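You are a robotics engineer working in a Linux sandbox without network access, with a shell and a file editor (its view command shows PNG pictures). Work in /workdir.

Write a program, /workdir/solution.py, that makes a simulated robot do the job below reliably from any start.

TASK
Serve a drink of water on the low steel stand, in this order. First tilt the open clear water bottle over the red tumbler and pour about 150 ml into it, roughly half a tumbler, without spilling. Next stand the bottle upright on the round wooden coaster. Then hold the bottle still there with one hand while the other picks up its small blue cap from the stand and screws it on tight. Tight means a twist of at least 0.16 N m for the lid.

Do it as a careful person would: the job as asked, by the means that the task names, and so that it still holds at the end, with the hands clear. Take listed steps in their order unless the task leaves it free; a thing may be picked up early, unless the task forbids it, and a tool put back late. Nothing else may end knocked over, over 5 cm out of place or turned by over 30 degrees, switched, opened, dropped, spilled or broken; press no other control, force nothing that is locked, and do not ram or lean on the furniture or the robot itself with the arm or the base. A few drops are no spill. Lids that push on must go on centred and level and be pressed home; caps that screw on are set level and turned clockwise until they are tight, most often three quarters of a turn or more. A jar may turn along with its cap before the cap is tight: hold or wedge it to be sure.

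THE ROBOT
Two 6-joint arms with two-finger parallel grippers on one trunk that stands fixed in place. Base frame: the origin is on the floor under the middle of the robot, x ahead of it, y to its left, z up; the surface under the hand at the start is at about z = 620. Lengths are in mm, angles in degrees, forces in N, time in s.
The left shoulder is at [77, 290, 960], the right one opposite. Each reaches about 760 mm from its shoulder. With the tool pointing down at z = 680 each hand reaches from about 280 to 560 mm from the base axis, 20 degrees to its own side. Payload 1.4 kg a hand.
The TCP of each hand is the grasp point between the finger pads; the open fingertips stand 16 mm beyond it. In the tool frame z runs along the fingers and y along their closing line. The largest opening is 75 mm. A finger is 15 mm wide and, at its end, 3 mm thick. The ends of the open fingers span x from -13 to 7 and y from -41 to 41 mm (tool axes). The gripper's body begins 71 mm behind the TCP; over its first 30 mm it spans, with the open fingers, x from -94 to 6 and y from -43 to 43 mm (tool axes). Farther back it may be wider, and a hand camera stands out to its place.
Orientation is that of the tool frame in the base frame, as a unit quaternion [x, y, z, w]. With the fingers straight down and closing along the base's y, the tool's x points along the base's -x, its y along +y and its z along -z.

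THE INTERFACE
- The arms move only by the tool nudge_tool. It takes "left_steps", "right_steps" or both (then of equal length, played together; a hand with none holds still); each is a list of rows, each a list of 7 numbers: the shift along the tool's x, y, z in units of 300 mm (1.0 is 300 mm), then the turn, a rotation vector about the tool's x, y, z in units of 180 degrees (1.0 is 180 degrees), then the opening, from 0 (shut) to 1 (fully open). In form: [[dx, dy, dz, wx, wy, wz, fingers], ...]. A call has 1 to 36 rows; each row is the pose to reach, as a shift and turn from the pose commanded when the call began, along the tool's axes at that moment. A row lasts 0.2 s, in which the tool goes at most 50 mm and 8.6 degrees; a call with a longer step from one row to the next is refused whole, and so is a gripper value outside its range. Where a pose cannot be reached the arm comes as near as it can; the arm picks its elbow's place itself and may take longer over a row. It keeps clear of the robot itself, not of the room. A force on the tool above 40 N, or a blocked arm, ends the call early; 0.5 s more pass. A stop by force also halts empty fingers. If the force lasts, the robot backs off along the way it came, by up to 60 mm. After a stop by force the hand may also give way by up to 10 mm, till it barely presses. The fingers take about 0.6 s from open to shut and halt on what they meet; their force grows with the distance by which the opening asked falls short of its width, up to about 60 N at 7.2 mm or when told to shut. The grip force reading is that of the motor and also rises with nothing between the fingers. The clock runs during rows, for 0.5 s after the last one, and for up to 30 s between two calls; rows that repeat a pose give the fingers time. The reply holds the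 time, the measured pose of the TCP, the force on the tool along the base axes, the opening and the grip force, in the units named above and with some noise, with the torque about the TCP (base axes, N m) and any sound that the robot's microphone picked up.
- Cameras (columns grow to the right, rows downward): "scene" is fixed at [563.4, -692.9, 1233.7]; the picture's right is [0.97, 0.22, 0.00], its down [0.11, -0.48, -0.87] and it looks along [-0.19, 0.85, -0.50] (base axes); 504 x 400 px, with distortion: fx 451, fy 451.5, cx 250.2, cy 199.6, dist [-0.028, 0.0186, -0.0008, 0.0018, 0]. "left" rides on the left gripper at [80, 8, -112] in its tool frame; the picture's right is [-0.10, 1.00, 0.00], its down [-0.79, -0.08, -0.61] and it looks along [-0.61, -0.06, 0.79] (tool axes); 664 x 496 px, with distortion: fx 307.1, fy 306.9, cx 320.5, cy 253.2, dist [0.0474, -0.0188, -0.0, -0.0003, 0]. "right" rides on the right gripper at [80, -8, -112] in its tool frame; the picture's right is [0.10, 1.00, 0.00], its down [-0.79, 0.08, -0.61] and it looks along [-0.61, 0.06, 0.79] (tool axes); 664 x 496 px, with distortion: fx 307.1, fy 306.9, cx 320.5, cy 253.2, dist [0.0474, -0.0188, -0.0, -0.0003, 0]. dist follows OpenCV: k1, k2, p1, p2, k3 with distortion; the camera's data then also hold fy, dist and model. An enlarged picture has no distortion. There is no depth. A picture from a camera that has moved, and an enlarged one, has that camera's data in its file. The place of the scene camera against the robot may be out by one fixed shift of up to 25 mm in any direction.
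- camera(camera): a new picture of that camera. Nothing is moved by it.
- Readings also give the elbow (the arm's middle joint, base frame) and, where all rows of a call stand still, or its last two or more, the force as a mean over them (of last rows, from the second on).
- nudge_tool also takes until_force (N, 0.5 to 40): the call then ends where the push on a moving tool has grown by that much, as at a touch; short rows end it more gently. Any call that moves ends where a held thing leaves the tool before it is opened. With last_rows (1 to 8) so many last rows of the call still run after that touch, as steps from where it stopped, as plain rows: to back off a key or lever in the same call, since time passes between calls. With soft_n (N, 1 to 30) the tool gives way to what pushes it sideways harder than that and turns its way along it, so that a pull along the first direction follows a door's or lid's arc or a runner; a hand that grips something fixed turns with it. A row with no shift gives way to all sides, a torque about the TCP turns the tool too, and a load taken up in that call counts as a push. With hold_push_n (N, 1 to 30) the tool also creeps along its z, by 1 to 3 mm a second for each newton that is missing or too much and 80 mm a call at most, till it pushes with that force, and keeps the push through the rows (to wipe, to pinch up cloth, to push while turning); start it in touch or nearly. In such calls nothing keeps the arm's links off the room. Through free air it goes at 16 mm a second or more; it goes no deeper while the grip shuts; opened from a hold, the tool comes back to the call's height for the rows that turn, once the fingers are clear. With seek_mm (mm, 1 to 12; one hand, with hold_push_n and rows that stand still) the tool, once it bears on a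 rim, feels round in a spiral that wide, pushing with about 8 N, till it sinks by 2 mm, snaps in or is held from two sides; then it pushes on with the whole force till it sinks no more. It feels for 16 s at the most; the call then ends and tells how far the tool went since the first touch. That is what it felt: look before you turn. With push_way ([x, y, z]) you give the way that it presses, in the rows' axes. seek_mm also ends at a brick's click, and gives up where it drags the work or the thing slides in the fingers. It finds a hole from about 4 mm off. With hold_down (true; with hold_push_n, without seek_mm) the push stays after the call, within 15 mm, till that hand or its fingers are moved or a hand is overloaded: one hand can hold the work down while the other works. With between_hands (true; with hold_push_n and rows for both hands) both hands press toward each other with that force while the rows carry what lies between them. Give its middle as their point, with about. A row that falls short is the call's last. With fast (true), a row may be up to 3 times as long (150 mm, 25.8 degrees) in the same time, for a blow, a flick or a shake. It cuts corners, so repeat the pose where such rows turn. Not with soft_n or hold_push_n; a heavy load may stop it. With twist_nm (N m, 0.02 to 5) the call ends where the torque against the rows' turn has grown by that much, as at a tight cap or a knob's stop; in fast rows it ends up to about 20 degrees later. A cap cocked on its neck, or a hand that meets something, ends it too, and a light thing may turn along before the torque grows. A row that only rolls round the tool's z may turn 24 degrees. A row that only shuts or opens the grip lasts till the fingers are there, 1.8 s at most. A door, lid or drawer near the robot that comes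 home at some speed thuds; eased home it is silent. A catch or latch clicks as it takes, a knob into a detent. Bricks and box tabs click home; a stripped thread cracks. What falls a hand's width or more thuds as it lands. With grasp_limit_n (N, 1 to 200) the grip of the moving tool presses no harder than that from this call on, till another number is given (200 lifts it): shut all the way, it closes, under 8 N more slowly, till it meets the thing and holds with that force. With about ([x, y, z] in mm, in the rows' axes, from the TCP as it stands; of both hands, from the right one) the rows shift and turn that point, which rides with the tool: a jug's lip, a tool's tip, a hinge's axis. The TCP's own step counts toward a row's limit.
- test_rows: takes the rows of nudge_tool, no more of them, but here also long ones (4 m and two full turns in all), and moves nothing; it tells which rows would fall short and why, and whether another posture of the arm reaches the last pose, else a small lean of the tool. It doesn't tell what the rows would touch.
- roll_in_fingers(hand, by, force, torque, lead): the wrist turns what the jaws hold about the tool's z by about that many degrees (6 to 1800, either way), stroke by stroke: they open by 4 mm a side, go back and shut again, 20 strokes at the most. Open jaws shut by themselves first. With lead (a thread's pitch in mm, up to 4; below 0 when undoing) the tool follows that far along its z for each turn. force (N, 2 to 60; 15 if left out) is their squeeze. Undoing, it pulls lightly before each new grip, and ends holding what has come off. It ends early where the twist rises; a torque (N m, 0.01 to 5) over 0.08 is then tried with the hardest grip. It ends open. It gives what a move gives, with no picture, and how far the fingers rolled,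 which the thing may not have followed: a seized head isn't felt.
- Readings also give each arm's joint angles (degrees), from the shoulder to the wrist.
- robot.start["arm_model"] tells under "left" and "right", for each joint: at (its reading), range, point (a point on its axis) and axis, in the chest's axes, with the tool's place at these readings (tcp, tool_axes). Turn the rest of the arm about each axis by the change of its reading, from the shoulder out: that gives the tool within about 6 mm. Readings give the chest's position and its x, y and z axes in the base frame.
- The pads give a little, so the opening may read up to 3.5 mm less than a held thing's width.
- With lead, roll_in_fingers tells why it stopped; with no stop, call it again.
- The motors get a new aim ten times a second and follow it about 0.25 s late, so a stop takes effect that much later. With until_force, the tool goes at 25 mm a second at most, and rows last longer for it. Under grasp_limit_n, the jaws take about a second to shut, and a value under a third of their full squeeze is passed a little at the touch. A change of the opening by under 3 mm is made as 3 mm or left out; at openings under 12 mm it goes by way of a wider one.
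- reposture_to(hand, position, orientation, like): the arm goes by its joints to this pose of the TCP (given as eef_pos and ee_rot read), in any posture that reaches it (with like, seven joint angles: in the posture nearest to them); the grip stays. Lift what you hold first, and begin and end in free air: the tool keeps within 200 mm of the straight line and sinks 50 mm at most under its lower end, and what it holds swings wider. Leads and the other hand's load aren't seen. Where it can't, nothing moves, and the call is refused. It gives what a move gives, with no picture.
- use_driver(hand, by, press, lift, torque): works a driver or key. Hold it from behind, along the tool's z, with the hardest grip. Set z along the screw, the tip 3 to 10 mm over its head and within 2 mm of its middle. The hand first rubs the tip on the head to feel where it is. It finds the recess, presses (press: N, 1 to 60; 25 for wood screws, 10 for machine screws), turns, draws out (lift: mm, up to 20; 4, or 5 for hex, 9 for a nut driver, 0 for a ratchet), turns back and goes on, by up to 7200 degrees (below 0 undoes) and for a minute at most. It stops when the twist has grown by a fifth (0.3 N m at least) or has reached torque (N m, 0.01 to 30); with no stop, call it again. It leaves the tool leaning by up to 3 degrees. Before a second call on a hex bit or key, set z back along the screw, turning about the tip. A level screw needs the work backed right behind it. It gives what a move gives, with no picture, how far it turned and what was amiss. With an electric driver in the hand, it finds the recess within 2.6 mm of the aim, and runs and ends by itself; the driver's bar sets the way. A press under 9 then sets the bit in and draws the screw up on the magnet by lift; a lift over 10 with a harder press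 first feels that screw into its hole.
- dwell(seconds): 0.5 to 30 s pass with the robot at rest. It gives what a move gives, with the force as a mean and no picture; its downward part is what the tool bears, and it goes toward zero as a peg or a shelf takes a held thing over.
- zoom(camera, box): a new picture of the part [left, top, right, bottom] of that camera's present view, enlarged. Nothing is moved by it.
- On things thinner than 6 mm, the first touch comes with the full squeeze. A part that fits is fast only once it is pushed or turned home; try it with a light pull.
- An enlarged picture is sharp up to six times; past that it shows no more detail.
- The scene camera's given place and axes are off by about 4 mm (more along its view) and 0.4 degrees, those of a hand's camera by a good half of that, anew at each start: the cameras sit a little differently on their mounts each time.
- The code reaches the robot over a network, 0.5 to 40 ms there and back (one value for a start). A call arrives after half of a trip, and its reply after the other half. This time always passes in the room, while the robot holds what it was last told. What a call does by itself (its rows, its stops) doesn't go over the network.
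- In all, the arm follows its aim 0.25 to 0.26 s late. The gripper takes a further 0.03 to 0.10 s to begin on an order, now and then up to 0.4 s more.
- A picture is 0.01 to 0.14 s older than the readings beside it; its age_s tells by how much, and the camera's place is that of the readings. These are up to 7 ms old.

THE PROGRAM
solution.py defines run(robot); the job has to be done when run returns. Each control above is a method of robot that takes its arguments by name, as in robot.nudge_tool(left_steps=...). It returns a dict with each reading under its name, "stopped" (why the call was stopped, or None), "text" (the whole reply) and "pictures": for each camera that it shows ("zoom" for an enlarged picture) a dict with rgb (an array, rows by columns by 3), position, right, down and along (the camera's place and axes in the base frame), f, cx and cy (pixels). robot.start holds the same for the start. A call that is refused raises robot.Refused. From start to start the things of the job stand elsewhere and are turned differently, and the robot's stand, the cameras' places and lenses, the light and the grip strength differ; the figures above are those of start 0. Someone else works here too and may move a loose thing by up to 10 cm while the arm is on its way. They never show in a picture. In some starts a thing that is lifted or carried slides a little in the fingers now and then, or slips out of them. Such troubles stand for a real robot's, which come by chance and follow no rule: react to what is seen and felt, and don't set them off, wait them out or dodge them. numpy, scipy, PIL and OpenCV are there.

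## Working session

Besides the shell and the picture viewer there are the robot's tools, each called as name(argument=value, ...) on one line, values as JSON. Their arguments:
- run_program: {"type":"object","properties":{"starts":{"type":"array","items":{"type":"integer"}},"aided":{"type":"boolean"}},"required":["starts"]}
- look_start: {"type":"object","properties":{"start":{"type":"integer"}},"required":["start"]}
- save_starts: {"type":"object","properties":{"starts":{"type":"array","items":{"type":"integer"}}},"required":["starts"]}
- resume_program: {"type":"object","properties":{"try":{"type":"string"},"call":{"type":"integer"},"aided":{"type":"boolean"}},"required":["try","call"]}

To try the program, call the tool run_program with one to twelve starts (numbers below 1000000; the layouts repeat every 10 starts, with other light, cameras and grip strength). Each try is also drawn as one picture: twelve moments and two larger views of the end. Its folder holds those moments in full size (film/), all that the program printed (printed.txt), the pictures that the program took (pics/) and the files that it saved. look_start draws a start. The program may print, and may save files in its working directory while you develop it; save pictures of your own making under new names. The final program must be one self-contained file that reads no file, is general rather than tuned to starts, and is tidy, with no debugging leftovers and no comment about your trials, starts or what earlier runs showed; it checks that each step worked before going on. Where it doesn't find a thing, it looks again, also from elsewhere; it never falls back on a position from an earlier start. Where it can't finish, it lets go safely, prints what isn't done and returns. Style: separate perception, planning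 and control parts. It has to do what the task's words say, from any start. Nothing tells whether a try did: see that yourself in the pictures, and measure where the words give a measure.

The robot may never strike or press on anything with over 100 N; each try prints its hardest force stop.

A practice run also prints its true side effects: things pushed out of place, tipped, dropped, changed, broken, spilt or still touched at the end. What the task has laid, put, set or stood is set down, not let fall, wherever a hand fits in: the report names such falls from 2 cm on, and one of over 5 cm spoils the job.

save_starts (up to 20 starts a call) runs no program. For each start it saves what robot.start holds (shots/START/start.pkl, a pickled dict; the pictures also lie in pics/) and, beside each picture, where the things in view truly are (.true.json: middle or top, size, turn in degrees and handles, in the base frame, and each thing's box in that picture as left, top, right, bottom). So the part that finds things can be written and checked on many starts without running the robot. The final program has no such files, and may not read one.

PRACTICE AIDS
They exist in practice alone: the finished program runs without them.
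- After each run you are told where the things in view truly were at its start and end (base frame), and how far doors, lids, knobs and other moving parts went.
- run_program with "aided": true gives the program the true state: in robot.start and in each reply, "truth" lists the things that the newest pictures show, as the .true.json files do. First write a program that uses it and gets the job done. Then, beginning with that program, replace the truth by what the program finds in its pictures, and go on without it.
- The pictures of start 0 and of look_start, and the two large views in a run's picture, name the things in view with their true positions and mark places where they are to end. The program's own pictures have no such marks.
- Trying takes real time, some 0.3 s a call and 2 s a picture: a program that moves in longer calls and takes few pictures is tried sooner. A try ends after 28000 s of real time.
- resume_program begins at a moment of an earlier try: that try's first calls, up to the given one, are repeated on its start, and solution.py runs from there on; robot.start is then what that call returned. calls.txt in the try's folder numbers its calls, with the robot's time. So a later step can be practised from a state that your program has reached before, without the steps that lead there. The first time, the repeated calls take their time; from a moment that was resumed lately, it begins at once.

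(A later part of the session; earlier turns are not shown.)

```bash
cd /workdir; cat src/f_job.py
```

```text
# ======================================================================================
# The job
# ======================================================================================

class Worker:
    """What every step needs: finding things, and taking, carrying and leaving them."""

    LOOKOUTS = [
        ("right", shift(380, -200, 960) @ spin(2, 35) @ aimed(65)),
        ("left", shift(380, 230, 960) @ spin(2, -25) @ aimed(62)),
        ("right", shift(340, -120, 900) @ spin(2, 60) @ aimed(55)),
        ("left", shift(400, 230, 930) @ spin(2, 10) @ aimed(55)),
        ("right", shift(430, -220, 930) @ spin(2, 0) @ aimed(72)),
        ("left", shift(330, 200, 990) @ spin(2, -10) @ aimed(85)),
        ("right", shift(520, -180, 920) @ spin(2, 70) @ aimed(60)),
    ]
    # The squeeze that each thing is held with, and the least and the most that the opening then reads.
    GRIPS = {"bottle": (55, 50, 68), "cap": (28, 27, 35)}

    def __init__(self, robot):
        self.hands = {side: Hand(side, robot.start) for side in SIDES}
        self.scene = Scene(self.hands)
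        self.eyes = Eyes(robot, self.scene)
        self.planner = Planner(self.scene)
        self.motion = Motion(robot, self.scene, self.planner)

    def find(self, names, at_least=1):
        """Look with the free hands from one lookout after another, until these things have been seen."""
        missing, looks = set(names), 0
        for side, pose in self.LOOKOUTS:
            if self.hands[side].opening == 0 and (side == "left" or self.cap_at_neck()):
                continue
            with suppress(Trouble):
                self.motion.travel(side, pose)
            missing -= self.eyes.look(side, anywhere=missing)
            looks += 1
            if not missing and looks >= at_least:
                self.planner.remember_places()
                return
        raise Trouble(f"the {' and the '.join(sorted(missing))} cannot be found")

    def reach(self, side, name, plan):
        """Bring the open hand to a thing through the planned stages, looking before each; gives the last pose."""
        scene, motion = self.scene, self.motion
        for _ in range(6):
            stages, foot = plan(), scene.foot(name)
            passed = [shift(*foot) @ stages[0]]
            motion.travel(side, passed[0])
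            for index in range(1, len(stages)):
                lost = name not in self.eyes.look(side, closely=[name]) or length(scene.foot(name) - foot) > 30
                ahead = shift(*scene.foot(name)) @ stages[index - 1:]
                astray = index > 1 and length(origin(ahead[0]) - origin(scene.tool(side))) > 15
                if lost or astray or self.planner.slack(side, ahead[1:], [name]).min() < -3:
                    break
                passed.append(ahead[1])
                motion.settle(side, passed[-1], step=15)
            else:
                return passed[-1]
            for pose in reversed(passed[:-1]):
                if self.planner.slack(side, pose[None]).min() < 0:
                    break
                motion.line(side, pose, step=15)
            if lost:
                self.find([name])
        raise Trouble(f"the {side} hand cannot get to the {name}")

    def off_coaster(self, name):
        return length((self.scene.foot(name) - self.scene.foot("coaster"))[:2])

    def mouth(self, azimuth=0.0):
        return shift(*self.scene.foot("bottle")) @ shift(z=MOUTH) @ spin(2, azimuth)

    def cap_at_neck(self):
        return length(self.scene.foot("cap") - origin(self.mouth())) < 20

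    def holds(self, side, name):
        _, least, most = self.GRIPS[name]
        return self.hands[side].opening == 0 and least < self.hands[side].width < most

    def check_holds(self, side, name):
        if not self.holds(side, name):
            raise Trouble(f"the {name} is not between the fingers")

    def grasp(self, side, name):
        self.motion.shut(side, self.GRIPS[name][0])
        self.check_holds(side, name)

    def tool_for(self, name, pose):
        return pose @ invert(self.scene.local(name))

    def carry(self, name, pose, **how):
        """Bring a carried thing straight to a pose."""
        self.motion.settle(self.scene.holder[name], pose, about=self.scene.local(name), **how)
        self.check_holds(self.scene.holder[name], name)

    def back_off(self, side):
        """Open a hand and take it back and up, clear of what was between its fingers."""
        self.motion.bear(side, 0)
        self.motion.open(side)
        self.motion.line(side, self.planner.way_out(side), step=12)

    def lookout(self, side):
        return next(pose for looking, pose in self.LOOKOUTS if looking == side)

    def withdraw(self, side):
        """Let go, and take the hand up to its first lookout."""
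        if length(origin(self.lookout(side)) - origin(self.scene.tool(side))) > 30:
            self.back_off(side)
            self.motion.travel(side, self.lookout(side))

    def watch(self, name, heights, elevations, plan):
        """Place the right camera to see a thing, clear of the left hand's poses that plan gives last."""
        for _ in range(4):
            planned, foot = plan(), self.scene.foot(name)
            self.motion.travel("right", self.planner.viewpoint(name, heights, elevations, planned[-1]))
            if name not in self.eyes.look("right", closely=[name]):
                self.find([name])
            elif length(self.scene.foot(name) - foot) < 25:
                return planned
        raise Trouble(f"the {name} cannot be kept in view")

    def check_grip(self, *others):
        """See that the carried bottle is still held round its body; gives the things seen."""
        self.check_holds("left", "bottle")
        seen = self.eyes.look("left", names=["bottle", *others])
        if "bottle" not in seen:
            seen |= self.eyes.look("right", closely=["bottle"], names=["bottle"])
        grip = origin(invert(self.scene.local("bottle")))
        note("grip", grip, self.hands["left"].width)
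        if "bottle" not in seen or grip[2] > SHOULDER or length(grip[:2]) > 15:
            raise Trouble("the bottle has slid in the fingers")
        return seen

    def check_stays(self, name, may_be_hidden=False):
        """Look with both hands at the carried bottle and at the thing it is brought to."""
        foot, names = self.scene.foot(name), [name, "bottle"]
        seen = self.check_grip(name) | self.eyes.look("right", closely=names, names=names)
        if not (name in seen or may_be_hidden) or length(self.scene.foot(name) - foot) > 20:
            raise Trouble(f"the {name} is not where it was")

    def bring_bottle(self, pose, name):
        """Carry the bottle to a pose by a thing in short legs, looking after each that the thing has stayed."""
        for stop in self.planner.route("left", self.tool_for("bottle", pose)):
            start = self.scene.tool("left")
            legs = 1 + int(length(origin(stop) - origin(start)) / 90)
            for end in blend(start, stop, np.linspace(0, 1, legs + 1)[1:]):
                self.motion.line("left", end, step=20)
                self.check_stays(name, may_be_hidden=True)


class Job(Worker):
    """The steps in their order. Each can be begun again from wherever it broke off."""

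    TRIES = 8
    FULL_WEIGHT_N = 5.0
    LEAST_ML = SERVING_ML - 15
    SEATED, SCREWED_DOWN = 4.3, 6.8         # how far the cap's edge is below the mouth
    TIGHT_NM = 0.36                         # more twist than the cap takes while it runs free

    def __init__(self, robot):
        super().__init__(robot)
        self.setbacks = (Trouble, robot.Refused)
        self.gauge = Gauge(self.eyes, "right")
        self.haven = {}                     # where each carried thing can be put down
        self.stance = self.cap_grip = None

    # ---- the bottle ----

    def take_bottle(self):
        """Have the bottle well in the left hand, at carrying height. After a long slide it is taken anew."""
        scene, motion, hand = self.scene, self.motion, self.hands["left"]
        if scene.carried("left"):
            try:
                self.check_grip()
            except Trouble:
                motion.travel("right", self.lookout("right"))
                self.put_down("bottle")
        if not scene.carried("left"):
            motion.open("left")
            self.reach("left", "bottle", self.planner.bottle_stages)
            self.grasp("left", "bottle")
            scene.attach("bottle", "left")
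            self.haven["bottle"] = scene.pose("bottle")
            self.eyes.look("left", names=["bottle"])
            hand.lift_at = transform(scene.local("bottle"), [(0, 0, 88)])[0]
            motion.bear("left", self.FULL_WEIGHT_N - self.gauge.amount / 100, shift(z=1) @ scene.tool("left"))
        above = shift(*scene.foot("bottle")[:2]) @ spin(2, bearing(scene.tool("left")[:3, 2]))
        for height in (TABLE + 20, CARRY_HEIGHT):
            if scene.foot("bottle")[2] < height - 10:
                self.carry("bottle", shift(z=height) @ above, tries=1, step=10)
                self.check_grip()

    def pour(self):
        """Tilt the bottle by small portions until the gauge shows the serving, and bring it upright again."""
        scene, motion, gauge = self.scene, self.motion, self.gauge

        def tilt_to(end, degrees_a_row):
            nonlocal tilt
            tilts = tilt + (end - tilt) * eased(max(2, int(1.5 * abs(end - tilt) / degrees_a_row)))
            motion.follow("left", self.tool_for("bottle", bottle_at(scene.foot("tumbler"), tilts)))
            tilt = end

        if gauge.amount >= self.LEAST_ML:
            return
        self.take_bottle()
        bottle_at, _ = self.watch("tumbler", (60, 30, 170), (18, 13, 24), self.planner.pour)
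        tilt = 0.0
        self.bring_bottle(bottle_at(scene.foot("tumbler"), tilt), "tumbler")
        try:
            for stage in (22, 44, 52):
                tilt_to(stage, 3)
                self.check_stays("tumbler")
            gauge.begin()
            while gauge.amount < SERVING_ML - 5 and tilt < STEEPEST:
                portion = np.clip(SERVING_ML + 5 - gauge.amount - gauge.to_come, 3, 12)
                tilt_to(tilt_that_keeps(kept_in_bottle(tilt) - portion), 0.6)
                motion.wait(1)
                self.check_grip()
                gauge.read()
                note("pour", tilt, lean(scene.pose("bottle")), gauge.amount, gauge.to_come)
                self.hands["left"].lift = self.FULL_WEIGHT_N - gauge.amount / 100
        finally:
            if self.holds("left", "bottle") and tilt > 44:
                tilt_to(44, 3)
        tilt_to(0, 3)
        if gauge.amount < self.LEAST_ML:
            raise Trouble(f"the bottle gives only {gauge.amount:.0f} ml")
        print(f"The tumbler holds about {gauge.amount:.0f} ml.")

    def stand_bottle(self):
        """Set the bottle down on the coaster. A cap that would then be out of reach is picked up first."""
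        scene, motion = self.scene, self.motion

        def place(height=0.0):
            return shift(*scene.foot("coaster")[:2], COASTER_TOP + height) @ spin(2, self.stance.azimuth)

        def plan():
            self.stance = self.planner.stance()
            return [self.tool_for("bottle", place(np.array([CARRY_HEIGHT - COASTER_TOP, 20, 5])))]

        self.take_bottle()
        self.watch("coaster", (10, 80), (28, 20, 38), plan)
        if not self.planner.cap_is_free(self.stance):
            self.take_cap()
            self.watch("coaster", (10, 80), (28, 20, 38), plan)
        motion.travel("left", self.tool_for("bottle", place(CARRY_HEIGHT - COASTER_TOP)))
        self.haven["bottle"] = place()
        self.check_stays("coaster")
        self.carry("bottle", place(15), step=10)
        self.check_stays("coaster", may_be_hidden=True)
        self.carry("bottle", place(7), step=4, tries=2)
        self.set_down("bottle", place())
        seen = self.eyes.look("left", names=["bottle"])
        seen |= self.eyes.look("right", closely=["bottle"], names=["coaster", "bottle"])
        note("stood", scene.foot("bottle") - scene.foot("coaster"))
        if "bottle" not in seen or self.off_coaster("bottle") > 13:
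            self.back_off("left")
            raise Trouble("the bottle does not stand on the coaster's middle")

    def hold_bottle(self):
        """Hold the standing bottle and press it down lightly."""
        if self.holds("left", "bottle"):
            return
        stages = spin(2, self.stance.azimuth) @ bottle_approach(self.stance.grip)
        if length((self.scene.foot("bottle") - origin(self.scene.tool("left")))[:2]) > 25:
            if not self.cap_at_neck():
                self.motion.travel("right", self.lookout("right"))
            self.reach("left", "bottle", lambda: stages)
        self.eyes.look("left", names=["bottle"])
        self.motion.settle("left", shift(*self.scene.foot("bottle")) @ stages[-1], step=6, turn=2)
        self.grasp("left", "bottle")
        self.hands["left"].lift_at = np.zeros(3)
        self.motion.bear("left", -8)

    def set_down(self, name, place):
        """Lower a thing the last bit, let what it stands on take its weight, and open the fingers."""
        side, tool = self.scene.holder[name], self.tool_for(name, place)
        self.motion.line(side, tool, step=4, in_contact=True)
        self.motion.bear(side, 0, tool)
        self.scene.stand(name, origin(place)[2], 4)
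        self.motion.open(side)

    def put_down(self, name):
        """Stand a carried thing in its haven, and take the hand off it."""
        side, place = self.scene.holder[name], self.haven[name]
        if length(self.scene.foot(name) - origin(place)) > 30:
            self.motion.travel(side, self.tool_for(name, shift(z=20) @ place))
            self.eyes.look(side, names=[name])
        self.set_down(name, shift(*(self.scene.foot(name) - origin(place))[:2]) @ place)
        self.back_off(side)

    # ---- the cap ----

    def take_cap(self):
        """Pick the cap up from the stand. The left hand keeps its hold unless it is in the way."""
        scene, motion, plan = self.scene, self.motion, partial(self.planner.cap_stages, self.stance)
        motion.open("right", 0.7)
        try:
            above = self.reach("right", "cap", plan)
        except Trouble:
            if scene.carried("left"):
                raise
            self.withdraw("left")
            above = self.reach("right", "cap", plan)
        for depth in (8, 13, 17):
            motion.line("right", shift(z=-depth) @ above, in_contact=True)
        self.grasp("right", "cap")
        scene.attach("cap", "right")
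        self.haven["cap"], self.cap_grip = scene.pose("cap"), cap_grip(lean(above) - 90)
        motion.line("right", shift(z=35) @ above, step=12)
        self.check_holds("right", "cap")

    def cap_depth(self, seated):
        """How far a picture shows the cap down over the mouth; 0 unless it is centred on the neck."""
        offset = self.eyes.look_at_neck(seated) or self.eyes.look_at_neck(seated)
        note("neck", np.array(offset), lean(self.scene.pose("cap")))
        return -offset.up if offset and abs(offset.aside) < 2 and abs(offset.nearer) < 7 else 0.0

    def lift_cap_off(self):
        """Pull gently on the held cap; gives whether it came free. One that the thread holds is left on."""
        self.motion.bear("right", 0)
        start = self.scene.tool("right")
        self.motion.line("right", shift(z=16) @ start, step=5, in_contact=True)
        note("pull", origin(self.scene.tool("right")) - origin(start))
        if self.scene.tool("right")[2, 3] > start[2, 3] + 7:
            return True
        self.motion.line("right", start, step=5, in_contact=True)
        self.leave_cap()
        return False

    def seat_cap(self, azimuth):
        """Hook the cap's near edge over the neck, push it across with a wiggle, and bring it level."""
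        scene, motion, hand = self.scene, self.motion, self.hands["right"]

        def cap_at(ahead, aside, up, tilt):
            return mouth @ shift(ahead, aside, up) @ spin(1, -np.asarray(tilt, float))

        def ramp(rows, start, end):
            return np.interp(range(rows), (start[0], end[0]), (start[1], end[1]))

        def wiggle(width, rows, fading):
            return np.sin(np.arange(rows) * np.pi / 4) * ramp(rows, (rows - 1 - fading, width), (rows - 1, 0))

        for farther in (0, 0, 3, -3, 5, -5):
            if self.cap_at_neck() and not self.lift_cap_off():
                return
            motion.travel("right", self.tool_for("cap", shift(z=25) @ self.mouth(azimuth)))
            self.eyes.look("right", closely=["bottle"], names=["bottle"])
            self.eyes.look_at_neck()
            self.carry("cap", shift(z=10) @ self.mouth(azimuth), within=1.0, step=8)
            if not self.eyes.look_at_neck():
                continue
            mouth, hand.lift_at = self.mouth(azimuth) @ shift(x=farther), origin(scene.local("cap"))
            self.carry("cap", cap_at(-3, 0, 5, 7), tries=2)
            motion.line("right", cap_at(-3, 0, -2, 7), step=3, about=scene.local("cap"), in_contact=True)
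            hand.lift = -1.5
            across = cap_at(ramp(36, (0, -3), (16, 5)), wiggle(4, 36, 12), -2, 7)
            level = cap_at(ramp(24, (16, 5), (23, 2)), wiggle(2, 24, 8), -3, ramp(24, (0, 7), (14, 0)))
            for poses in (across, level):
                motion.follow("right", self.tool_for("cap", poses), in_contact=True)
            if self.cap_depth(seated=False) > self.SEATED:
                return
        raise Trouble("the cap does not go on the neck")

    def leave_cap(self):
        """Open the fingers round the cap, which stays on the neck."""
        self.motion.bear("right", 0)
        self.scene.put("cap", shift(*self.scene.foot("cap")), (2, 2, 2, 1, 1))
        self.motion.open("right", 0.56)

    def grip_cap_again(self, azimuth):
        """Swing the open fingers back round the cap, centre them by sight, and shut them."""
        scene, motion, to_cap = self.scene, self.motion, invert(spin(2, azimuth) @ self.cap_grip)
        for _ in range(4):
            motion.settle("right", shift(*scene.foot("cap")), tries=2, about=to_cap)
            seen = self.eyes.look_at_neck(seated=True)
            off = scene.foot("cap") - origin(scene.tool("right") @ to_cap)
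            note("regrip", np.array(seen), off)
            if seen and length(off) < 2:
                break
        self.grasp("right", "cap")
        scene.attach("cap", "right")

    def turn_cap(self, start, end, free_twists):
        """One clockwise stroke; gives whether the twist rose over that of the strokes before."""
        hand, centre, twists = self.hands["right"], self.scene.foot("cap"), []
        hand.lift = -2
        for step, azimuth in enumerate(np.arange(start - 10, end - 1, -10)):
            self.motion.line("right", shift(*centre) @ spin(2, azimuth), about=self.scene.local("cap"), in_contact=True)
            twists.append(hand.twist)
            if hand.twist - np.median([earlier[step] for earlier in free_twists] or [0.1]) > self.TIGHT_NM:
                note("tight", twists)
                return True
        note("stroke", twists, self.scene.foot("cap") - centre)
        free_twists.append(twists)
        return False

    def unscrew_cap(self, start, end):
        """Turn the held cap back until it comes off."""
        for _ in range(int(400 / (start - end))):
            pose = shift(*self.scene.foot("cap")) @ spin(2, start)
            self.motion.line("right", pose, about=self.scene.local("cap"), in_contact=True)
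            if self.lift_cap_off():
                return
            self.grip_cap_again(end)
        raise Trouble("the cap is jammed")

    def close_bottle(self):
        """Put the cap on and turn it, stroke by stroke, until it resists and is seen to be down."""
        scene = self.scene
        if not scene.carried("right") and not self.cap_at_neck():
            self.hold_bottle()
            self.take_cap()
        self.hold_bottle()
        (start, end), free_twists = self.planner.stroke(self.cap_grip), []
        for _ in range(int(800 / (start - end))):
            if scene.carried("right"):
                self.seat_cap(start)
            if not scene.carried("right"):
                self.grip_cap_again(start)
            resisted, depth = self.turn_cap(start, end, free_twists), self.cap_depth(seated=True)
            if resisted and depth < self.SCREWED_DOWN:
                self.unscrew_cap(start, end)
            elif depth > self.SEATED:
                self.leave_cap()
                if resisted:
                    return
        raise Trouble("the cap does not get tight")

    # ---- the whole ----

    def clear_hands(self):
        """Take both hands away, and see from there that the bottle still stands on the coaster."""
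        for side in reversed(SIDES):
            self.withdraw(side)
        self.find(["bottle"])
        if self.off_coaster("bottle") > 25:
            raise Trouble("the bottle has left the coaster")

    def recover(self):
        """Find out what has left the hands, and take an empty hand away from it."""
        scene = self.scene
        for side, name in (("left", "bottle"), ("right", "cap")):
            hand = self.hands[side]
            if hand.opening > 0 or self.holds(side, name):
                continue
            hand.lift = 0.0
            self.motion.resynchronise(side)
            if name == "cap" and self.cap_at_neck():
                self.leave_cap()
                if self.eyes.look_at_neck(seated=True):
                    continue
            scene.stand(name, COASTER_TOP if self.off_coaster(name) < 45 else TABLE, 15)
            self.back_off(side)
            self.find([name])

    def attempt(self, step):
        """Do a step, and begin it again after a setback."""
        for tries_left in reversed(range(self.TRIES)):
            try:
                return step()
            except self.setbacks as setback:
                note("TROUBLE", setback)
                with suppress(*self.setbacks):
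                    self.recover()
                if not tries_left:
                    raise
                print(f"Trying again: {setback}.")

    def let_go(self):
        """Put down what the hands carry, and take them away."""
        for side in reversed(SIDES):
            with suppress(*self.setbacks):
                if self.scene.carried(side) == "cap" and self.cap_at_neck():
                    self.lift_cap_off()
                if self.scene.carried(side):
                    self.put_down(self.scene.carried(side))
                else:
                    self.back_off(side)

    def run(self):
        """Take the steps in turn. Whatever stops one of them, the hands let go safely."""
        steps = [("finding the things", partial(self.find, THINGS, at_least=2)),
                 ("pouring the water", self.pour),
                 ("standing the bottle on the coaster", self.stand_bottle),
                 ("screwing the cap on", self.close_bottle),
                 ("taking the hands away", self.clear_hands)]
        for index, (_, step) in enumerate(steps):
            try:
                self.attempt(step)
            except Exception as cause:
                self.let_go()
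                print(f"Stopped: {cause}. Not done: {', '.join(name for name, _ in steps[index:])}.")
                return
        print("Done: the water is poured, and the bottle stands on the coaster with its cap tight.")


def note(*_):
    pass


def run(robot):
    Job(robot).run()
```

```bash
cd /workdir; cat src/c_gauge.py src/e_control.py; cat dev/t_start.py
```

```text
def kept_in_bottle(tilt):
    """The millilitres that stay below the bottle's lip at this tilt."""
    heights = np.arange(2.5, BOTTLE_HEIGHT)
    radii = np.interp(heights, (SHOULDER, 190), (31.5, 11.0))
    surface = np.clip(((BOTTLE_HEIGHT - heights) / np.tan(np.radians(np.asarray(tilt)[..., None])) - 9) / radii, -1, 1)
    return (radii ** 2 * (np.pi - np.arccos(surface) + surface * np.sqrt(1 - surface ** 2))).sum(-1) / 1000


def tilt_that_keeps(millilitres):
    tilts = np.arange(100.0, 40.0, -0.5)
    return float(np.interp(millilitres, kept_in_bottle(tilts), tilts))


class Gauge:
    """Follows the water in the tumbler through its wall.

    The rising surface is the lens that looks like no earlier picture. Its near and far edges are weighed
    against what the bottle's tilt should have added. Below zero, an amount is what is lacking for a flow.
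    """

    HEIGHTS = np.arange(4.0, 104.0, 0.5)
    AMOUNTS = np.arange(-250.0, 260.0)
    FLOOR = 6.5
    RUNS_OUT = 0.45     # the share of the water above the bottle's lip that runs out from one reading to the next

    def __init__(self, eyes, side):
        self.eyes, self.side = eyes, side
        self.belief = (self.AMOUNTS < 0) * np.exp(self.AMOUNTS / 60)
        self.in_bottle, self.to_come = kept_in_bottle(50.0), 0.0
        self.box = self.pose = self.pixels = self.walls = None

    @classmethod
    def inner_radius(cls, height):
        return np.interp(height, (cls.FLOOR, TUMBLER_HEIGHT), (26.5, 33.6))

    @classmethod
    def volume(cls, level):
        """Millilitres in the tumbler up to this height over the stand."""
        low, high = cls.inner_radius(cls.FLOOR), cls.inner_radius(level)
        return np.pi / 3 * (level - cls.FLOOR) * (low * low + low * high + high * high) / 1000

    @property
    def amount(self):
        return max(0.0, self.AMOUNTS[np.searchsorted(np.cumsum(self.belief), self.belief.sum() / 2)])

    def begin(self):
        """Take the first picture from a place where the camera then stays."""
        scene, heights = self.eyes.scene, self.HEIGHTS[:, None]
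        self.box = self.eyes.box_round(self.side, scene.pose("tumbler"), 57, 70)
        view = self.eyes.picture(self.side, self.box)
        self.pose = scene.in_view(view, "tumbler")
        angles = bearing(origin(invert(self.pose))) + np.linspace(-50, 50, 96)
        self.pixels = [view.project(self.pose, circle(self.inner_radius(heights), heights, angles + behind))
                       for behind in (0, 180)]
        self.walls = [self.unroll(view)]

    def unroll(self, view):
        """The fine detail of the near and the far wall, by height and angle."""
        red = np.log(np.nan_to_num([view.sample(view.image, pixels)[..., 0] for pixels in self.pixels]) + 8)
        return gaussian_filter(red, (0, 0.8, 2)) - gaussian_filter(red, (0, 4, 2))

    def expect(self, tilt):
        """Allow for what the bottle has given since the last reading."""
        above_lip = max(0.0, self.in_bottle - kept_in_bottle(tilt))
        more = self.RUNS_OUT * above_lip
        self.in_bottle, self.to_come = self.in_bottle - more, above_lip - more
        moved = np.interp(self.AMOUNTS - more, self.AMOUNTS, self.belief, left=0)
        self.belief = 0.95 * gaussian_filter(moved, 2 + 0.3 * more) + 0.05 * gaussian_filter(moved, 20)

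    def edges(self, view):
        """For each amount, how clearly the picture shows a surface at its level."""
        def mean(stir, low, high):
            return np.interp(self.HEIGHTS + np.linspace(low, high, 9)[:, None], self.HEIGHTS, stir, left=0).mean(0)

        walls = self.unroll(view)
        novelty = np.min([gaussian_filter(np.abs(walls - earlier), (0, 1, 4)) for earlier in self.walls], 0)
        self.walls.append(walls)
        near, far = np.median(np.log((1 + novelty / (np.median(novelty) + 1e-6)) / 2), -1)
        edges = mean(near, -2.5, 2) - mean(near, -7.5, -4) + mean(far, -2, 2) - mean(far, 4, 7.5)
        return np.interp(self.AMOUNTS, self.volume(self.HEIGHTS), edges)

    def read(self):
        """Bring the amount up to date with the bottle's tilt and a new picture."""
        view = self.eyes.picture(self.side, self.box)
        if match(view, self.pose, SHAPES["tumbler"][:1], 5)[0] < 0.4:
            raise Trouble("the tumbler is not where it was")
        self.expect(lean(self.eyes.scene.pose("bottle")))
        self.belief = self.belief * np.exp(4 * (self.AMOUNTS > 0) * (self.edges(view) - 0.4))
        self.belief /= self.belief.sum()


# ======================================================================================
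# Control
# ======================================================================================

class Hand:
    """One arm's readings, and what has to be added to a joint target so that the soft joints reach it."""

    STIFFNESS = np.array([80.0, 80, 80, 10, 10, 10])    # N m to the radian

    def __init__(self, side, reply):
        self.side, self.arm = side, Arm(side)
        self.read(reply)
        self.command = self.joints
        self.bias = np.zeros(6)
        self.opening = 1.0
        self.lift, self.lift_at = 0.0, np.zeros(3)      # an upward force to exert at a point of the tool

    def read(self, reply):
        joints = np.array(reply[f"{self.side}_joint angles"], float)[[0, 1, 3, 4, 5, 6]]
        slopes = self.arm.jacobian(joints)[:3]
        off = np.array(reply[f"{self.side}_eef_pos"]) - origin(self.arm.forward(joints))
        self.joints = joints + slopes.T @ np.linalg.solve(slopes @ slopes.T + 4 * np.eye(3), off)
        self.pose = self.arm.forward(self.joints)
        self.width = reply[f"{self.side}_grip_width"]
        self.twist = reply[f"{self.side}_torque"][2]

    def friction(self, joints):
        """By how much each joint stops short of its command; the shoulder's grows with the reach."""
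        elbow, _, centre, _ = (length(origin(link)[:2] - self.arm.base[:2]) for link in self.arm.links(joints))
        return np.array([0.2, np.clip(0.09 + 0.001 * (elbow + centre), 0.2, 0.75), 0.28, 0.2, 0.2, 0.2])

    def sag(self, joints):
        if not self.lift:
            return np.zeros(6)
        slopes, force = self.arm.jacobian(joints), np.array([0, 0, self.lift])
        moment = np.cross(self.arm.forward(joints)[:3, :3] @ self.lift_at, force)
        return np.degrees((np.degrees(slopes[:3].T @ force) + slopes[3:].T @ moment) / 1000 / self.STIFFNESS)

    def commands_for(self, path):
        """Commands that lead the joints along a path, and how far the last one leads against friction."""
        band = self.friction(self.joints)
        lead = np.clip(self.command - self.joints - self.bias - self.sag(self.joints), -band, band)
        commands, previous = [], self.joints
        for joints in path:
            band = self.friction(joints)
            lead, previous = np.clip(lead + 4 * (joints - previous), -band, band), joints
            commands.append(joints + self.bias + lead + self.sag(joints))
        return commands, lead

    def learn(self, start, lead):
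        """Update the bias from where a move in free air came to rest."""
        lag, band = self.command - self.joints - self.sag(self.joints), self.friction(self.joints)
        slid = (np.abs(self.joints - start) > 0.15) & (np.abs(lead) > 0.9 * band)
        self.bias = np.where(slid, self.bias + 0.6 * (lag - lead - self.bias),
                             np.clip(self.bias, lag - 1.1 * band, lag + 1.1 * band)).clip(-3, 3)


class Motion:
    """Moves the hands to true poses."""

    ROWS, ROW_MM, ROW_DEGREES = 36, 45.0, 7.5

    def __init__(self, robot, scene, planner):
        self.robot, self.scene, self.planner, self.hands = robot, scene, planner, scene.hands

    def call(self, control, **arguments):
        reply = control(**arguments)
        for hand in self.hands.values():
            hand.read(reply)
        return reply

    def wait(self, seconds):
        self.call(self.robot.dwell, seconds=seconds)

    def send(self, side, commands, **options):
        """Play joint commands as rows, with more rows put in where a step is too long."""
        hand, steps = self.hands[side], []
        for start, end in zip([hand.command, *commands], commands):
            a, b = hand.arm.forward([start, end])
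            count = 1 + int(steps_between(a, b, self.ROW_MM, self.ROW_DEGREES))
            steps += list(np.linspace(start, end, count + 1)[1:])
        for batch in np.array_split(steps, -(-len(steps) // self.ROWS)):
            poses = invert(hand.arm.forward(hand.command)) @ hand.arm.forward(batch)
            turns = Rotation.from_matrix(poses[:, :3, :3]).as_rotvec(degrees=True)
            rows = np.column_stack([origin(poses) / 300, turns / 180, np.full(len(batch), hand.opening)])
            reply = self.call(self.robot.nudge_tool, **{f"{side}_steps": rows.tolist()}, **options)
            hand.command = batch[-1]
            if reply["stopped"]:
                hand.command = hand.joints
                raise Trouble(f"the {side} arm was stopped: {reply['stopped']}")

    def follow(self, side, poses, in_contact=False):
        """Lead the hand through these poses, or as near to them as its joints allow."""
        hand, start = self.hands[side], self.hands[side].joints
        path = hand.arm.within_limits(self.scene.joints_for(side, np.array(poses)))
        if not close(self.scene.tool(side, path[-1]), poses[-1], 7, 4):
            raise Trouble(f"a pose is out of the {side} arm's reach")
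        commands, lead = hand.commands_for(path)
        self.send(side, commands)
        if in_contact:
            return
        if np.abs(hand.joints - path[-1]).max() > 4:
            note("NOFOLLOW", start, path[-1], hand.command, hand.joints, hand.bias, hand.arm.margin(path).min())
            self.planner.blocked[side].append(path[-1])
            self.resynchronise(side)
            raise Trouble(f"the {side} arm did not follow")
        hand.learn(start, lead)

    def resynchronise(self, side):
        """Give the arm an absolute command to stay where it is."""
        hand = self.hands[side]
        hand.command, hand.bias = hand.joints + hand.sag(hand.joints), np.zeros(6)
        pose = hand.arm.forward(hand.command)
        with suppress(self.robot.Refused):
            self.call(self.robot.reposture_to, hand=side, position=origin(pose).tolist(),
                      orientation=Rotation.from_matrix(pose[:3, :3]).as_quat().tolist(),
                      like=np.insert(hand.command, 2, 0).tolist())

    def line(self, side, goal, step=25.0, turn=5.0, about=np.eye(4), in_contact=False):
        """A straight move of the tool, or of a frame that rides with it, at up to step mm and turn degrees a row."""
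        start = self.scene.tool(side) @ about
        rows = max(1, int(1.5 * steps_between(start, goal, step, turn) + 0.6))
        self.follow(side, blend(start, goal, eased(rows)) @ invert(about), in_contact)

    def settle(self, side, goal, within=1.5, tries=3, about=np.eye(4), **pace):
        for _ in range(tries):
            self.line(side, goal, about=about, **pace)
            if close(self.scene.tool(side) @ about, goal, within, 1):
                break

    def travel(self, side, goal):
        """Go to a pose round whatever is in the way."""
        step = 20 if self.scene.carried(side) == "bottle" else 35
        for pose in self.planner.route(side, goal):
            self.line(side, pose, step)

    def bear(self, side, lift, pose=None):
        """Change the upward force that a hand exerts, by degrees, while it aims at one pose."""
        hand = self.hands[side]
        pose = self.scene.tool(side) if pose is None else pose
        for hand.lift in np.linspace(hand.lift, lift, 2 + int(abs(lift - hand.lift) / 3))[1:]:
            self.follow(side, [pose], in_contact=True)

    def open(self, side, opening=1.0):
        hand = self.hands[side]
        hand.opening = opening
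        self.send(side, [hand.command] * 3)

    def shut(self, side, force):
        hand = self.hands[side]
        hand.opening = 0.0
        self.send(side, [hand.command] * 6, grasp_limit_n=force)


from nk import *
G='top rim rack arm coa tum bot cap trunk jt'.split()
LAY={0:[(440,-56),(622,100),(407,92),(500,-220)],1:[(453,-114),(604,41),(665,140),(564,-120)],2:[(502,140),(671,116),(607,301),(550,-85)],3:[(422,-67),(701,43),(516,154),(609,-120)],4:[(531,-70),(610,56),(623,301),(594,-170)],5:[(490,110),(747,146),(489,311),(560,-60)],6:[(557,-75),(656,59),(681,161),(600,-190)],7:[(606,47),(731,185),(554,206),(550,-82)],8:[(383,-23),(430,133),(393,237),(443,-170)],9:[(442,-10),(650,216),(564,117),(550,-105)]}
def setup(s):
    st=pickle.load(open('/workdir/shots/%d/start.pkl'%s,'rb')); hands={k:Hand(k,st) for k in SIDES}; sc=Scene(hands); return st,hands,sc,Planner(sc)
def place(h,sc,side,pose): h[side].joints=sc.joints_for(side,pose); h[side].pose=pose
def show(sl): return ','.join('%s%.0f'%(g,x) for g,x in zip(G,sl) if x<25)
if __name__=='__main__':
    for s in sorted(int(x.split('/')[-1]) for x in glob.glob('/workdir/shots/*')):
        st,h,sc,pl=setup(s); out=[]
        if h['left'].pose[1,3]<400: continue
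        for side,pose in Worker.LOOKOUTS[:2]:
            try: out.append(len(pl.route(side,pose)))
            except Trouble: out.append('FAIL')
            if side=='right': place(h,sc,side,pose)
        print(s,out,origin(h['left'].pose),h['left'].joints,show(pl.slack('left',h['left'].pose[None])[0]))
        if 'FAIL' in out:
            for p in blend(h['left'].pose,pose,np.linspace(0,1,12)): print('   ',origin(p),sc.joints_for('left',p),show(pl.slack('left',p[None])[0]))
```

```bash
cd /workdir; python3 dev/build.py; cd dev; time PYTHONPATH=. python3 t_start.py 2>&1 | tail -30; cat t_find.py | head -50; cat build.py
```

```text
Traceback (most recent call last):
  File "/workdir/dev/t_start.py", line 1, in <module>
    from nk import *
  File "/workdir/dev/nk.py", line 2, in <module>
    from sol import *
  File "/workdir/dev/sol.py", line 13, in <module>
    import cv2
ModuleNotFoundError: No module named 'cv2'
import sys,time,pickle,glob; sys.path.insert(0,'/workdir/dev')
from sol import *
import sol
np.set_printoptions(precision=1,suppress=True,linewidth=200)
NM={'water bottle':'bottle','tumbler':'tumbler','coaster':'coaster','lid':'cap'}
class H: pass
class Rb:
    def camera(s,camera): return {'pictures':{camera:s.pic}}
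    def zoom(s,camera,box): return {'pictures':{'zoom':s.pic}}
for s in range(20):
    d=pickle.load(open(f'/workdir/shots/{s}/start.pkl','rb'))
    for h in SIDES:
        q=np.array(d[h+'_joint angles'])[[0,1,3,4,5,6]]; T=Arm(h).forward(q); assert length(origin(T)-d[h+'_eef_pos'])<1.5; assert np.abs(Arm(h).inverse(T)-q).max()<1e-6
for f in sorted(glob.glob('/workdir/runs/009_start*/data.pkl')):
    T,log=pickle.load(open(f,'rb')); T={NM[k]:v for k,v in T.items()}; print(f[-20:])
    for e in [log[i] for i in (0,-3,-2)]:
        hands={h:H() for h in SIDES}
        for h in SIDES: hands[h].joints=e['q']; hands[h].pose=Arm(h).forward(e['q'])
        sc=Scene(hands); r=Rb(); r.pic=e['pics'][0]; ey=Eyes(r,sc); t=time.time(); scores={}
        o=ey.slide
        def sl(view,name,place):
            x=o(view,name,place)
            if not ey.behind_bottle(view,name,x[1]): scores.setdefault(name,[]).append((x[0],origin(x[1])))
            return x
        ey.slide=sl; sh={}; rf=ey.refine; ey.refine=lambda v,n: sh.setdefault(n,rf(v,n)); seen=ey.look(e['hand']); out=''
        for n in THINGS:
            S=scores.get(n,[]); 
            if n not in T: out+=f' {n[:3]} ?{max([a for a,p in S],default=0):.2f}'; continue
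            good=max([a for a,p in S if length(p[:2]-T[n][:2])<70],default=0); bad=max([a for a,p in S if length(p[:2]-T[n][:2])>=70],default=0)
            out+=f' | {n[:3]} {max(good,bad):.2f} {sh.get(n,0):.2f}'+(('%4.0f%4.0f'%tuple(sc.foot(n)[:2]-T[n][:2])) if n in seen else '   -    ')
        print(' ',e['hand'][0],out,sc.mean[sc.slot[e['hand']]][3:],'%.1fs'%(time.time()-t))
import glob,sys,re
s=''.join(open(f).read() for f in sorted(glob.glob('/workdir/src/[a-z]_*.py'))).rstrip()+'\n'
open('/workdir/dev/sol.py','w').write(s)
if len(sys.argv)>1:
    if sys.argv[1]!='clean': s+='\n'+open('/workdir/dev/'+sys.argv[1]+'.py').read()
    else: s=re.sub(r'(?m)^ +note\(.*\n','',s).replace('def note(*_):\n    pass\n\n\n',''); assert not re.search(r'\bnote\(',s)
    compile(s,'solution.py','exec'); open('/workdir/solution.py','w').write(s)
real	0m0.101s
user	0m0.078s
sys	0m0.014s
```

```bash
cd /workdir; python3 dev/build.py clean; awk 'length>120' solution.py | wc -l; grep -c "note" solution.py; diff solution.py final_v2.py; cp solution.py final_v3.py
```

```text
0
0
944c944
<         off_trunk = (np.maximum(centres[..., 0] - 130, np.abs(centres[..., 1]) - 420) - radii)[..., :-self.LINKS]
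---
>         off_trunk = (centres[..., 0] - radii)[..., :-self.LINKS] - 130
983,986d982
<         if max(option[2] for option in options) < 0:
<             draw = np.random.default_rng(0)
<             options += [judge(shift(*draw.normal(0, 60, (3, 2))) @ blend(start, goal, np.sort(draw.random(2))))
<                         for _ in range(600)]
```

run_program(starts=[52862,4021,3125,3102])

```text
start 52862: the program ran to its end; ended at 275 s after 281 calls; force stops 0; side effects: none; picture: runs/052_start52862/film.png
truly, at the start (base frame, mm): water bottle middle [607.0, 301.0, 726.0], turned -9.0 degrees; tumbler middle [671.0, 116.0, 678.0], turned -64.0 degrees; coaster middle [502.0, 140.0, 622.0], turned 167.0 degrees; lid middle [550.0, -85.0, 626.0], turned 0.0 degrees
truly, at the end (base frame, mm): water bottle middle [502.0, 141.0, 731.0], turned -70.0 degrees; tumbler middle [671.0, 116.0, 678.0], turned -64.0 degrees; coaster middle [502.0, 139.0, 622.0], turned 167.0 degrees; lid middle [502.0, 141.0, 835.0], turned 135.0 degrees
The tumbler holds about 151 ml.
Done: the water is poured, and the bottle stands on the coaster with its cap tight.

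start 4021: the program ran to its end; ended at 286 s after 304 calls; force stops 0; side effects: none; picture: runs/052_start4021/film.png
truly, at the start (base frame, mm): water bottle middle [665.0, 140.0, 726.0], turned 143.0 degrees; tumbler middle [604.0, 41.0, 678.0], turned -93.0 degrees; coaster middle [453.0, -114.0, 622.0], turned 15.0 degrees
truly, at the end (base frame, mm): water bottle middle [452.0, -114.0, 731.0], turned 90.0 degrees; tumbler middle [604.0, 41.0, 678.0], turned -93.0 degrees; coaster middle [451.0, -115.0, 622.0], turned 15.0 degrees; lid middle [452.0, -114.0, 835.0], turned 121.0 degrees
The tumbler holds about 152 ml.
Done: the water is poured, and the bottle stands on the coaster with its cap tight.

start 3125: the program ran to its end; ended at 274 s after 271 calls; force stops 0; side effects: none; picture: runs/052_start3125/film.png
truly, at the start (base frame, mm): water bottle middle [489.0, 311.0, 726.0], turned -123.0 degrees; tumbler middle [747.0, 146.0, 678.0], turned 66.0 degrees; coaster middle [490.0, 110.0, 622.0], turned -76.0 degrees
truly, at the end (base frame, mm): water bottle middle [489.0, 112.0, 731.0], turned 90.0 degrees; tumbler middle [747.0, 146.0, 678.0], turned 66.0 degrees; coaster middle [490.0, 110.0, 622.0], turned -76.0 degrees; lid middle [489.0, 112.0, 835.0], turned 152.0 degrees
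The tumbler holds about 145 ml.
Done: the water is poured, and the bottle stands on the coaster with its cap tight.

start 3102: the program ran to its end; ended at 283 s after 293 calls; force stops 0; side effects: none; picture: runs/052_start3102/film.png
truly, at the start (base frame, mm): water bottle middle [607.0, 301.0, 726.0], turned -9.0 degrees; tumbler middle [671.0, 116.0, 678.0], turned -64.0 degrees; coaster middle [502.0, 140.0, 622.0], turned 167.0 degrees; lid middle [550.0, -85.0, 626.0], turned 0.0 degrees
truly, at the end (base frame, mm): water bottle middle [497.0, 139.0, 731.0], turned -75.0 degrees; tumbler middle [671.0, 116.0, 678.0], turned -64.0 degrees; coaster middle [499.0, 139.0, 622.0], turned 166.0 degrees; lid middle [497.0, 139.0, 835.0], turned 135.0 degrees
The tumbler holds about 145 ml.
Done: the water is poured, and the bottle stands on the coaster with its cap tight.
```

```bash
cd /workdir; cmp solution.py final_v3.py && echo same; ls runs | tail -8; cd dev; python3 level.py ../runs/052_start*
```

```text
same
047_start77774
047_start789012
047_start890127
047_start90210
052_start3102
052_start3125
052_start4021
052_start52862
```

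View /workdir/runs/052_start52862/film.png

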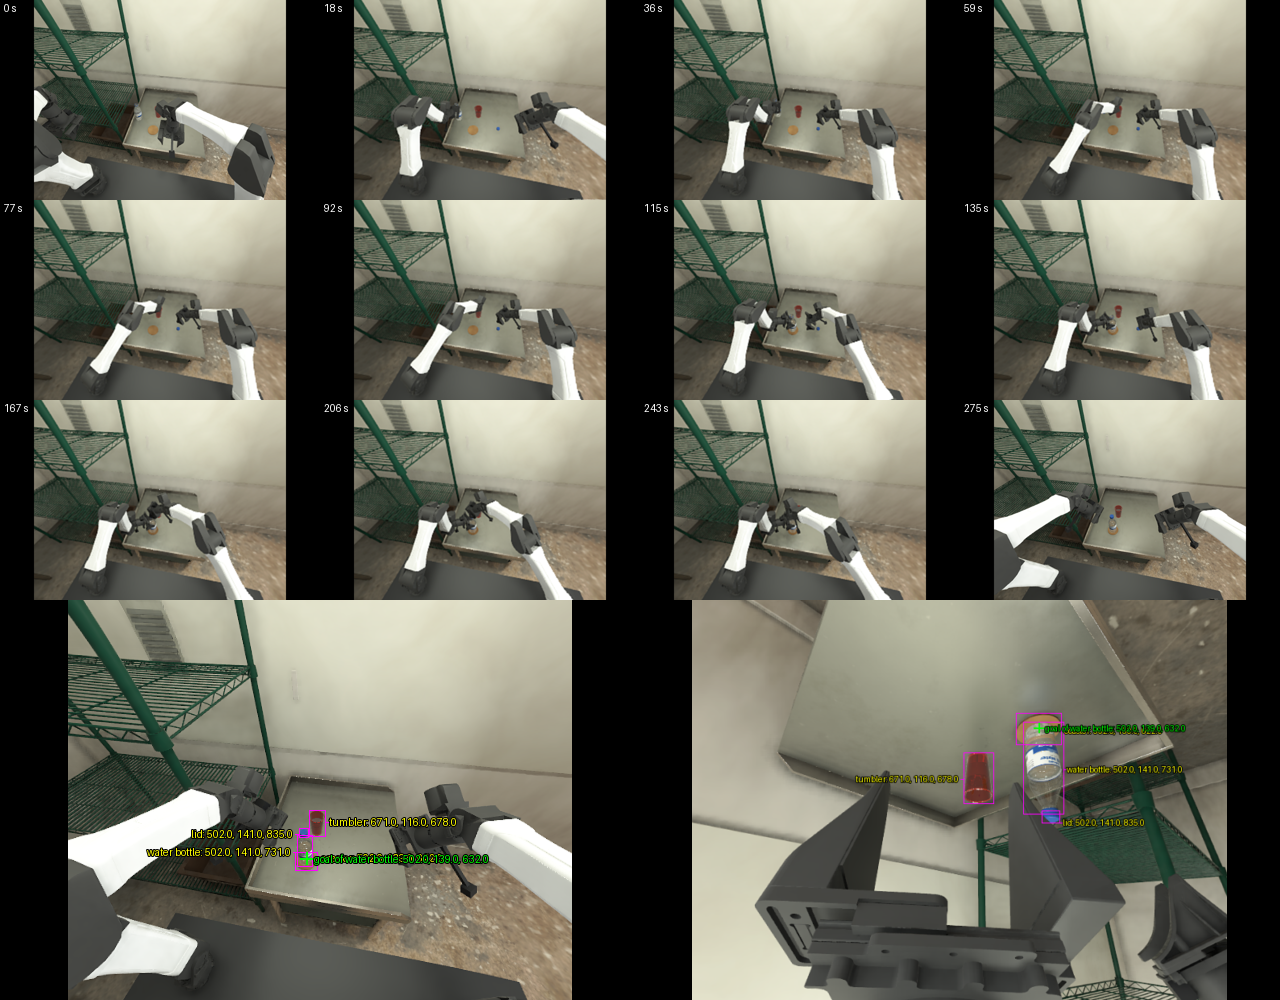

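View /tmp/m1.png

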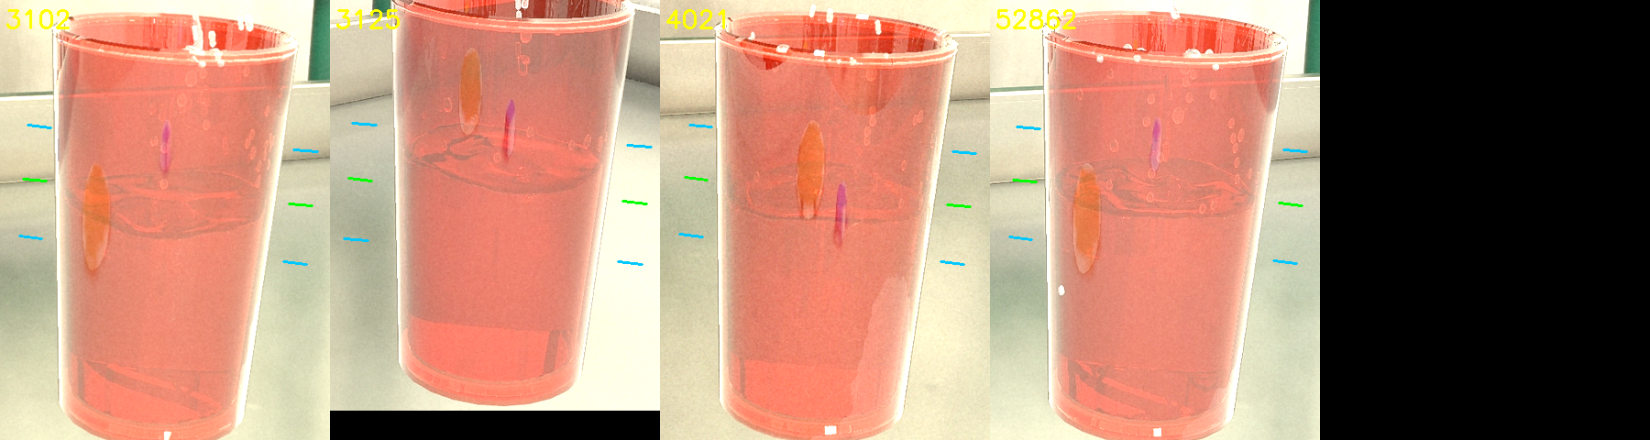

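```bash
cd /workdir/dev; cat level.py; ls -la /tmp/m1.png
```

```text
"""Last gauge picture of each run, with ticks for 100/150/200 ml from an outline fit of the tumbler in that picture."""
from rp import *
import json,os
from PIL import Image
from scipy.optimize import least_squares
def load(f):
    p=json.load(open(f)); p['rgb']=np.array(Image.open(f[:-4]+'png').convert('RGB')); return p
TUM={0:(622,100),1:(604,41),2:(671,116),3:(701,43),4:(610,56),5:(747,146),6:(656,59),7:(731,185),8:(430,133),9:(650,216)}
ims=[]
for r in sys.argv[1:]:
    fs=sorted(glob.glob(r+'/pics/*zoom.json')); key=[tuple(np.round([json.load(open(f))[k] for k in('f','cx','cy')],1)) for f in fs]
    best=max(set(key),key=key.count); seq=[f for f,k in zip(fs,key) if k==best]
    p=load(seq[-1]); v=View(p,'right',np.eye(4)); S=int(r.split('start')[-1])%10
    base=invert(v.mount)@shift(*TUM[S],TABLE); pose=base
    _,marks=match(v,pose,SHAPES['tumbler'],35); pts,px=map(np.array,zip(*marks))
    P=lambda x: base@shift(*x)
    x=least_squares(lambda x: np.append((v.project(P(x),pts)-px).ravel(),x/20),np.zeros(3)).x
    for reach in (25,12,6,4):
        E=[find_edges(v,P(x),part,reach)[:3] for part in SHAPES['tumbler']]
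        x=least_squares(lambda x: np.hstack([((v.project(P(x),a)-b)*n).sum(-1) for a,b,n in E if len(a)]),x,loss='soft_l1').x
    pose=P(x); im=p['rgb'][...,::-1].astype(np.float32); im=(255*np.clip(im/np.percentile(im[150:350,280:380],99),0,1)**0.8).astype(np.uint8).copy()
    eye=bearing(origin(invert(pose))); H=Gauge.HEIGHTS
    for ml in (100,150,200):
        h=np.interp(ml,Gauge.volume(H),H)
        for sgn in (-1,1):
            q=v.project(pose,circle(np.array([37,44.]),h,eye+sgn*90)).astype(int); cv2.line(im,tuple(q[0]),tuple(q[1]),(0,255,0) if ml==150 else (255,200,0),2)
    c=v.project(pose,[(0,0,57)])[0].astype(int); im=np.pad(im,((200,200),(200,200),(0,0)))[c[1]-40:c[1]+440,c[0]+20:c[0]+380][::-1,::-1].copy()
    ims.append(label(im,r.split('start')[-1]))
sheet(ims,'/tmp/m1.png',5,330)
-rw-r--r-- 1 agent agent 886527 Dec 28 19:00 /tmp/m1.png
```

```bash
cd /workdir; cat runs/052_start3125/printed.txt; grep -n "" runs/052_start3125/calls.txt | sed -n 60,150p | cut -c1-110; ls runs/052_start3125/pics | head -100 | tr '\n' ' '
```

```text
The tumbler holds about 145 ml.
Done: the water is poured, and the bottle stands on the coaster with its cap tight.
60:60 49.3 s camera
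61:61 49.5 s camera
62:62 49.6 s zoom
63:63 49.6 s zoom
64:64 49.7 s zoom
65:65 52.5 s nudge_tool
66:66 52.5 s camera
67:67 52.6 s camera
68:68 52.7 s zoom
69:69 52.8 s zoom
70:70 52.8 s zoom
71:71 54.2 s nudge_tool
72:72 54.2 s camera
73:73 54.5 s camera
74:74 54.5 s zoom
75:75 54.6 s zoom
76:76 54.7 s zoom
77:77 54.8 s zoom
78:78 62.4 s nudge_tool
79:79 63.9 s dwell
80:80 63.9 s camera
81:81 64.0 s zoom
82:82 66.2 s nudge_tool
83:83 67.7 s dwell
84:84 67.7 s camera
85:85 67.8 s zoom
86:86 69.6 s nudge_tool
87:87 71.1 s dwell
88:88 71.1 s camera
89:89 71.2 s zoom
90:90 72.6 s nudge_tool
91:91 74.1 s dwell
92:92 74.2 s camera
93:93 74.3 s zoom
94:94 75.5 s nudge_tool
95:95 77.0 s dwell
96:96 77.0 s camera
97:97 77.1 s zoom
98:98 78.1 s nudge_tool
99:99 79.6 s dwell
100:100 79.6 s camera
101:101 79.7 s zoom
102:102 80.7 s nudge_tool
103:103 82.2 s dwell
104:104 82.2 s camera
105:105 82.3 s zoom
106:106 83.4 s nudge_tool
107:107 84.9 s dwell
108:108 85.0 s camera
109:109 85.0 s zoom
110:110 86.0 s nudge_tool
111:111 87.5 s dwell
112:112 87.6 s camera
113:113 87.7 s zoom
114:114 88.7 s nudge_tool
115:115 90.2 s dwell
116:116 90.2 s camera
117:117 90.3 s zoom
118:118 91.3 s nudge_tool
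119:119 92.8 s dwell
120:120 92.8 s camera
121:121 92.9 s zoom
122:122 93.9 s nudge_tool
123:123 95.5 s dwell
124:124 95.5 s camera
125:125 95.6 s zoom
126:126 96.5 s nudge_tool
127:127 98.1 s dwell
128:128 98.1 s camera
129:129 98.2 s zoom
130:130 99.2 s nudge_tool
131:131 100.7 s dwell
132:132 100.7 s camera
133:133 100.8 s zoom
134:134 105.0 s nudge_tool
135:135 110.0 s nudge_tool
136:136 110.0 s camera
137:137 113.7 s nudge_tool
138:138 113.8 s camera
139:139 113.8 s zoom
140:140 116.7 s nudge_tool
141:141 120.8 s nudge_tool
142:142 120.8 s camera
143:143 120.9 s camera
144:144 121.0 s zoom
145:145 121.0 s zoom
146:146 122.8 s nudge_tool
147:147 122.9 s camera
148:148 123.0 s camera
149:149 123.0 s zoom
150:150 123.1 s zoom
000_left.json 000_left.png 000_right.json 000_right.png 000_scene.json 000_scene.png 002_right.json 002_right.png 003_zoom.json 003_zoom.png 009_left.json 009_left.png 013_left.json 013_left.png 014_zoom.json 014_zoom.png 015_zoom.json 015_zoom.png 017_left.json 017_left.png 018_zoom.json 018_zoom.png 019_zoom.json 019_zoom.png 021_left.json 021_left.png 022_zoom.json 022_zoom.png 023_zoom.json 023_zoom.png 026_left.json 026_left.png 027_zoom.json 027_zoom.png 028_zoom.json 028_zoom.png 030_left.json 030_left.png 031_zoom.json 031_zoom.png 032_zoom.json 032_zoom.png 038_left.json 038_left.png 042_left.json 042_left.png 044_left.json 044_left.png 047_right.json 047_right.png 048_zoom.json 048_zoom.png 050_left.json 050_left.png 051_right.json 051_right.png 052_zoom.json 052_zoom.png 053_zoom.json 053_zoom.png 054_zoom.json 054_zoom.png 057_left.json 057_left.png 058_right.json 058_right.png 059_zoom.json 059_zoom.png 061_left.json 061_left.png 062_right.json 062_right.png 063_zoom.json 063_zoom.png 064_zoom.json 064_zoom.png 065_zoom.json 065_zoom.png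 068_left.json 068_left.png 069_right.json 069_right.png 070_zoom.json 070_zoom.png 071_zoom.json 071_zoom.png 072_zoom.json 072_zoom.png 074_left.json 074_left.png 075_right.json 075_right.png 076_zoom.json 076_zoom.png 077_zoom.json 077_zoom.png 078_zoom.json 078_zoom.png 080_left.json 080_left.png 
```

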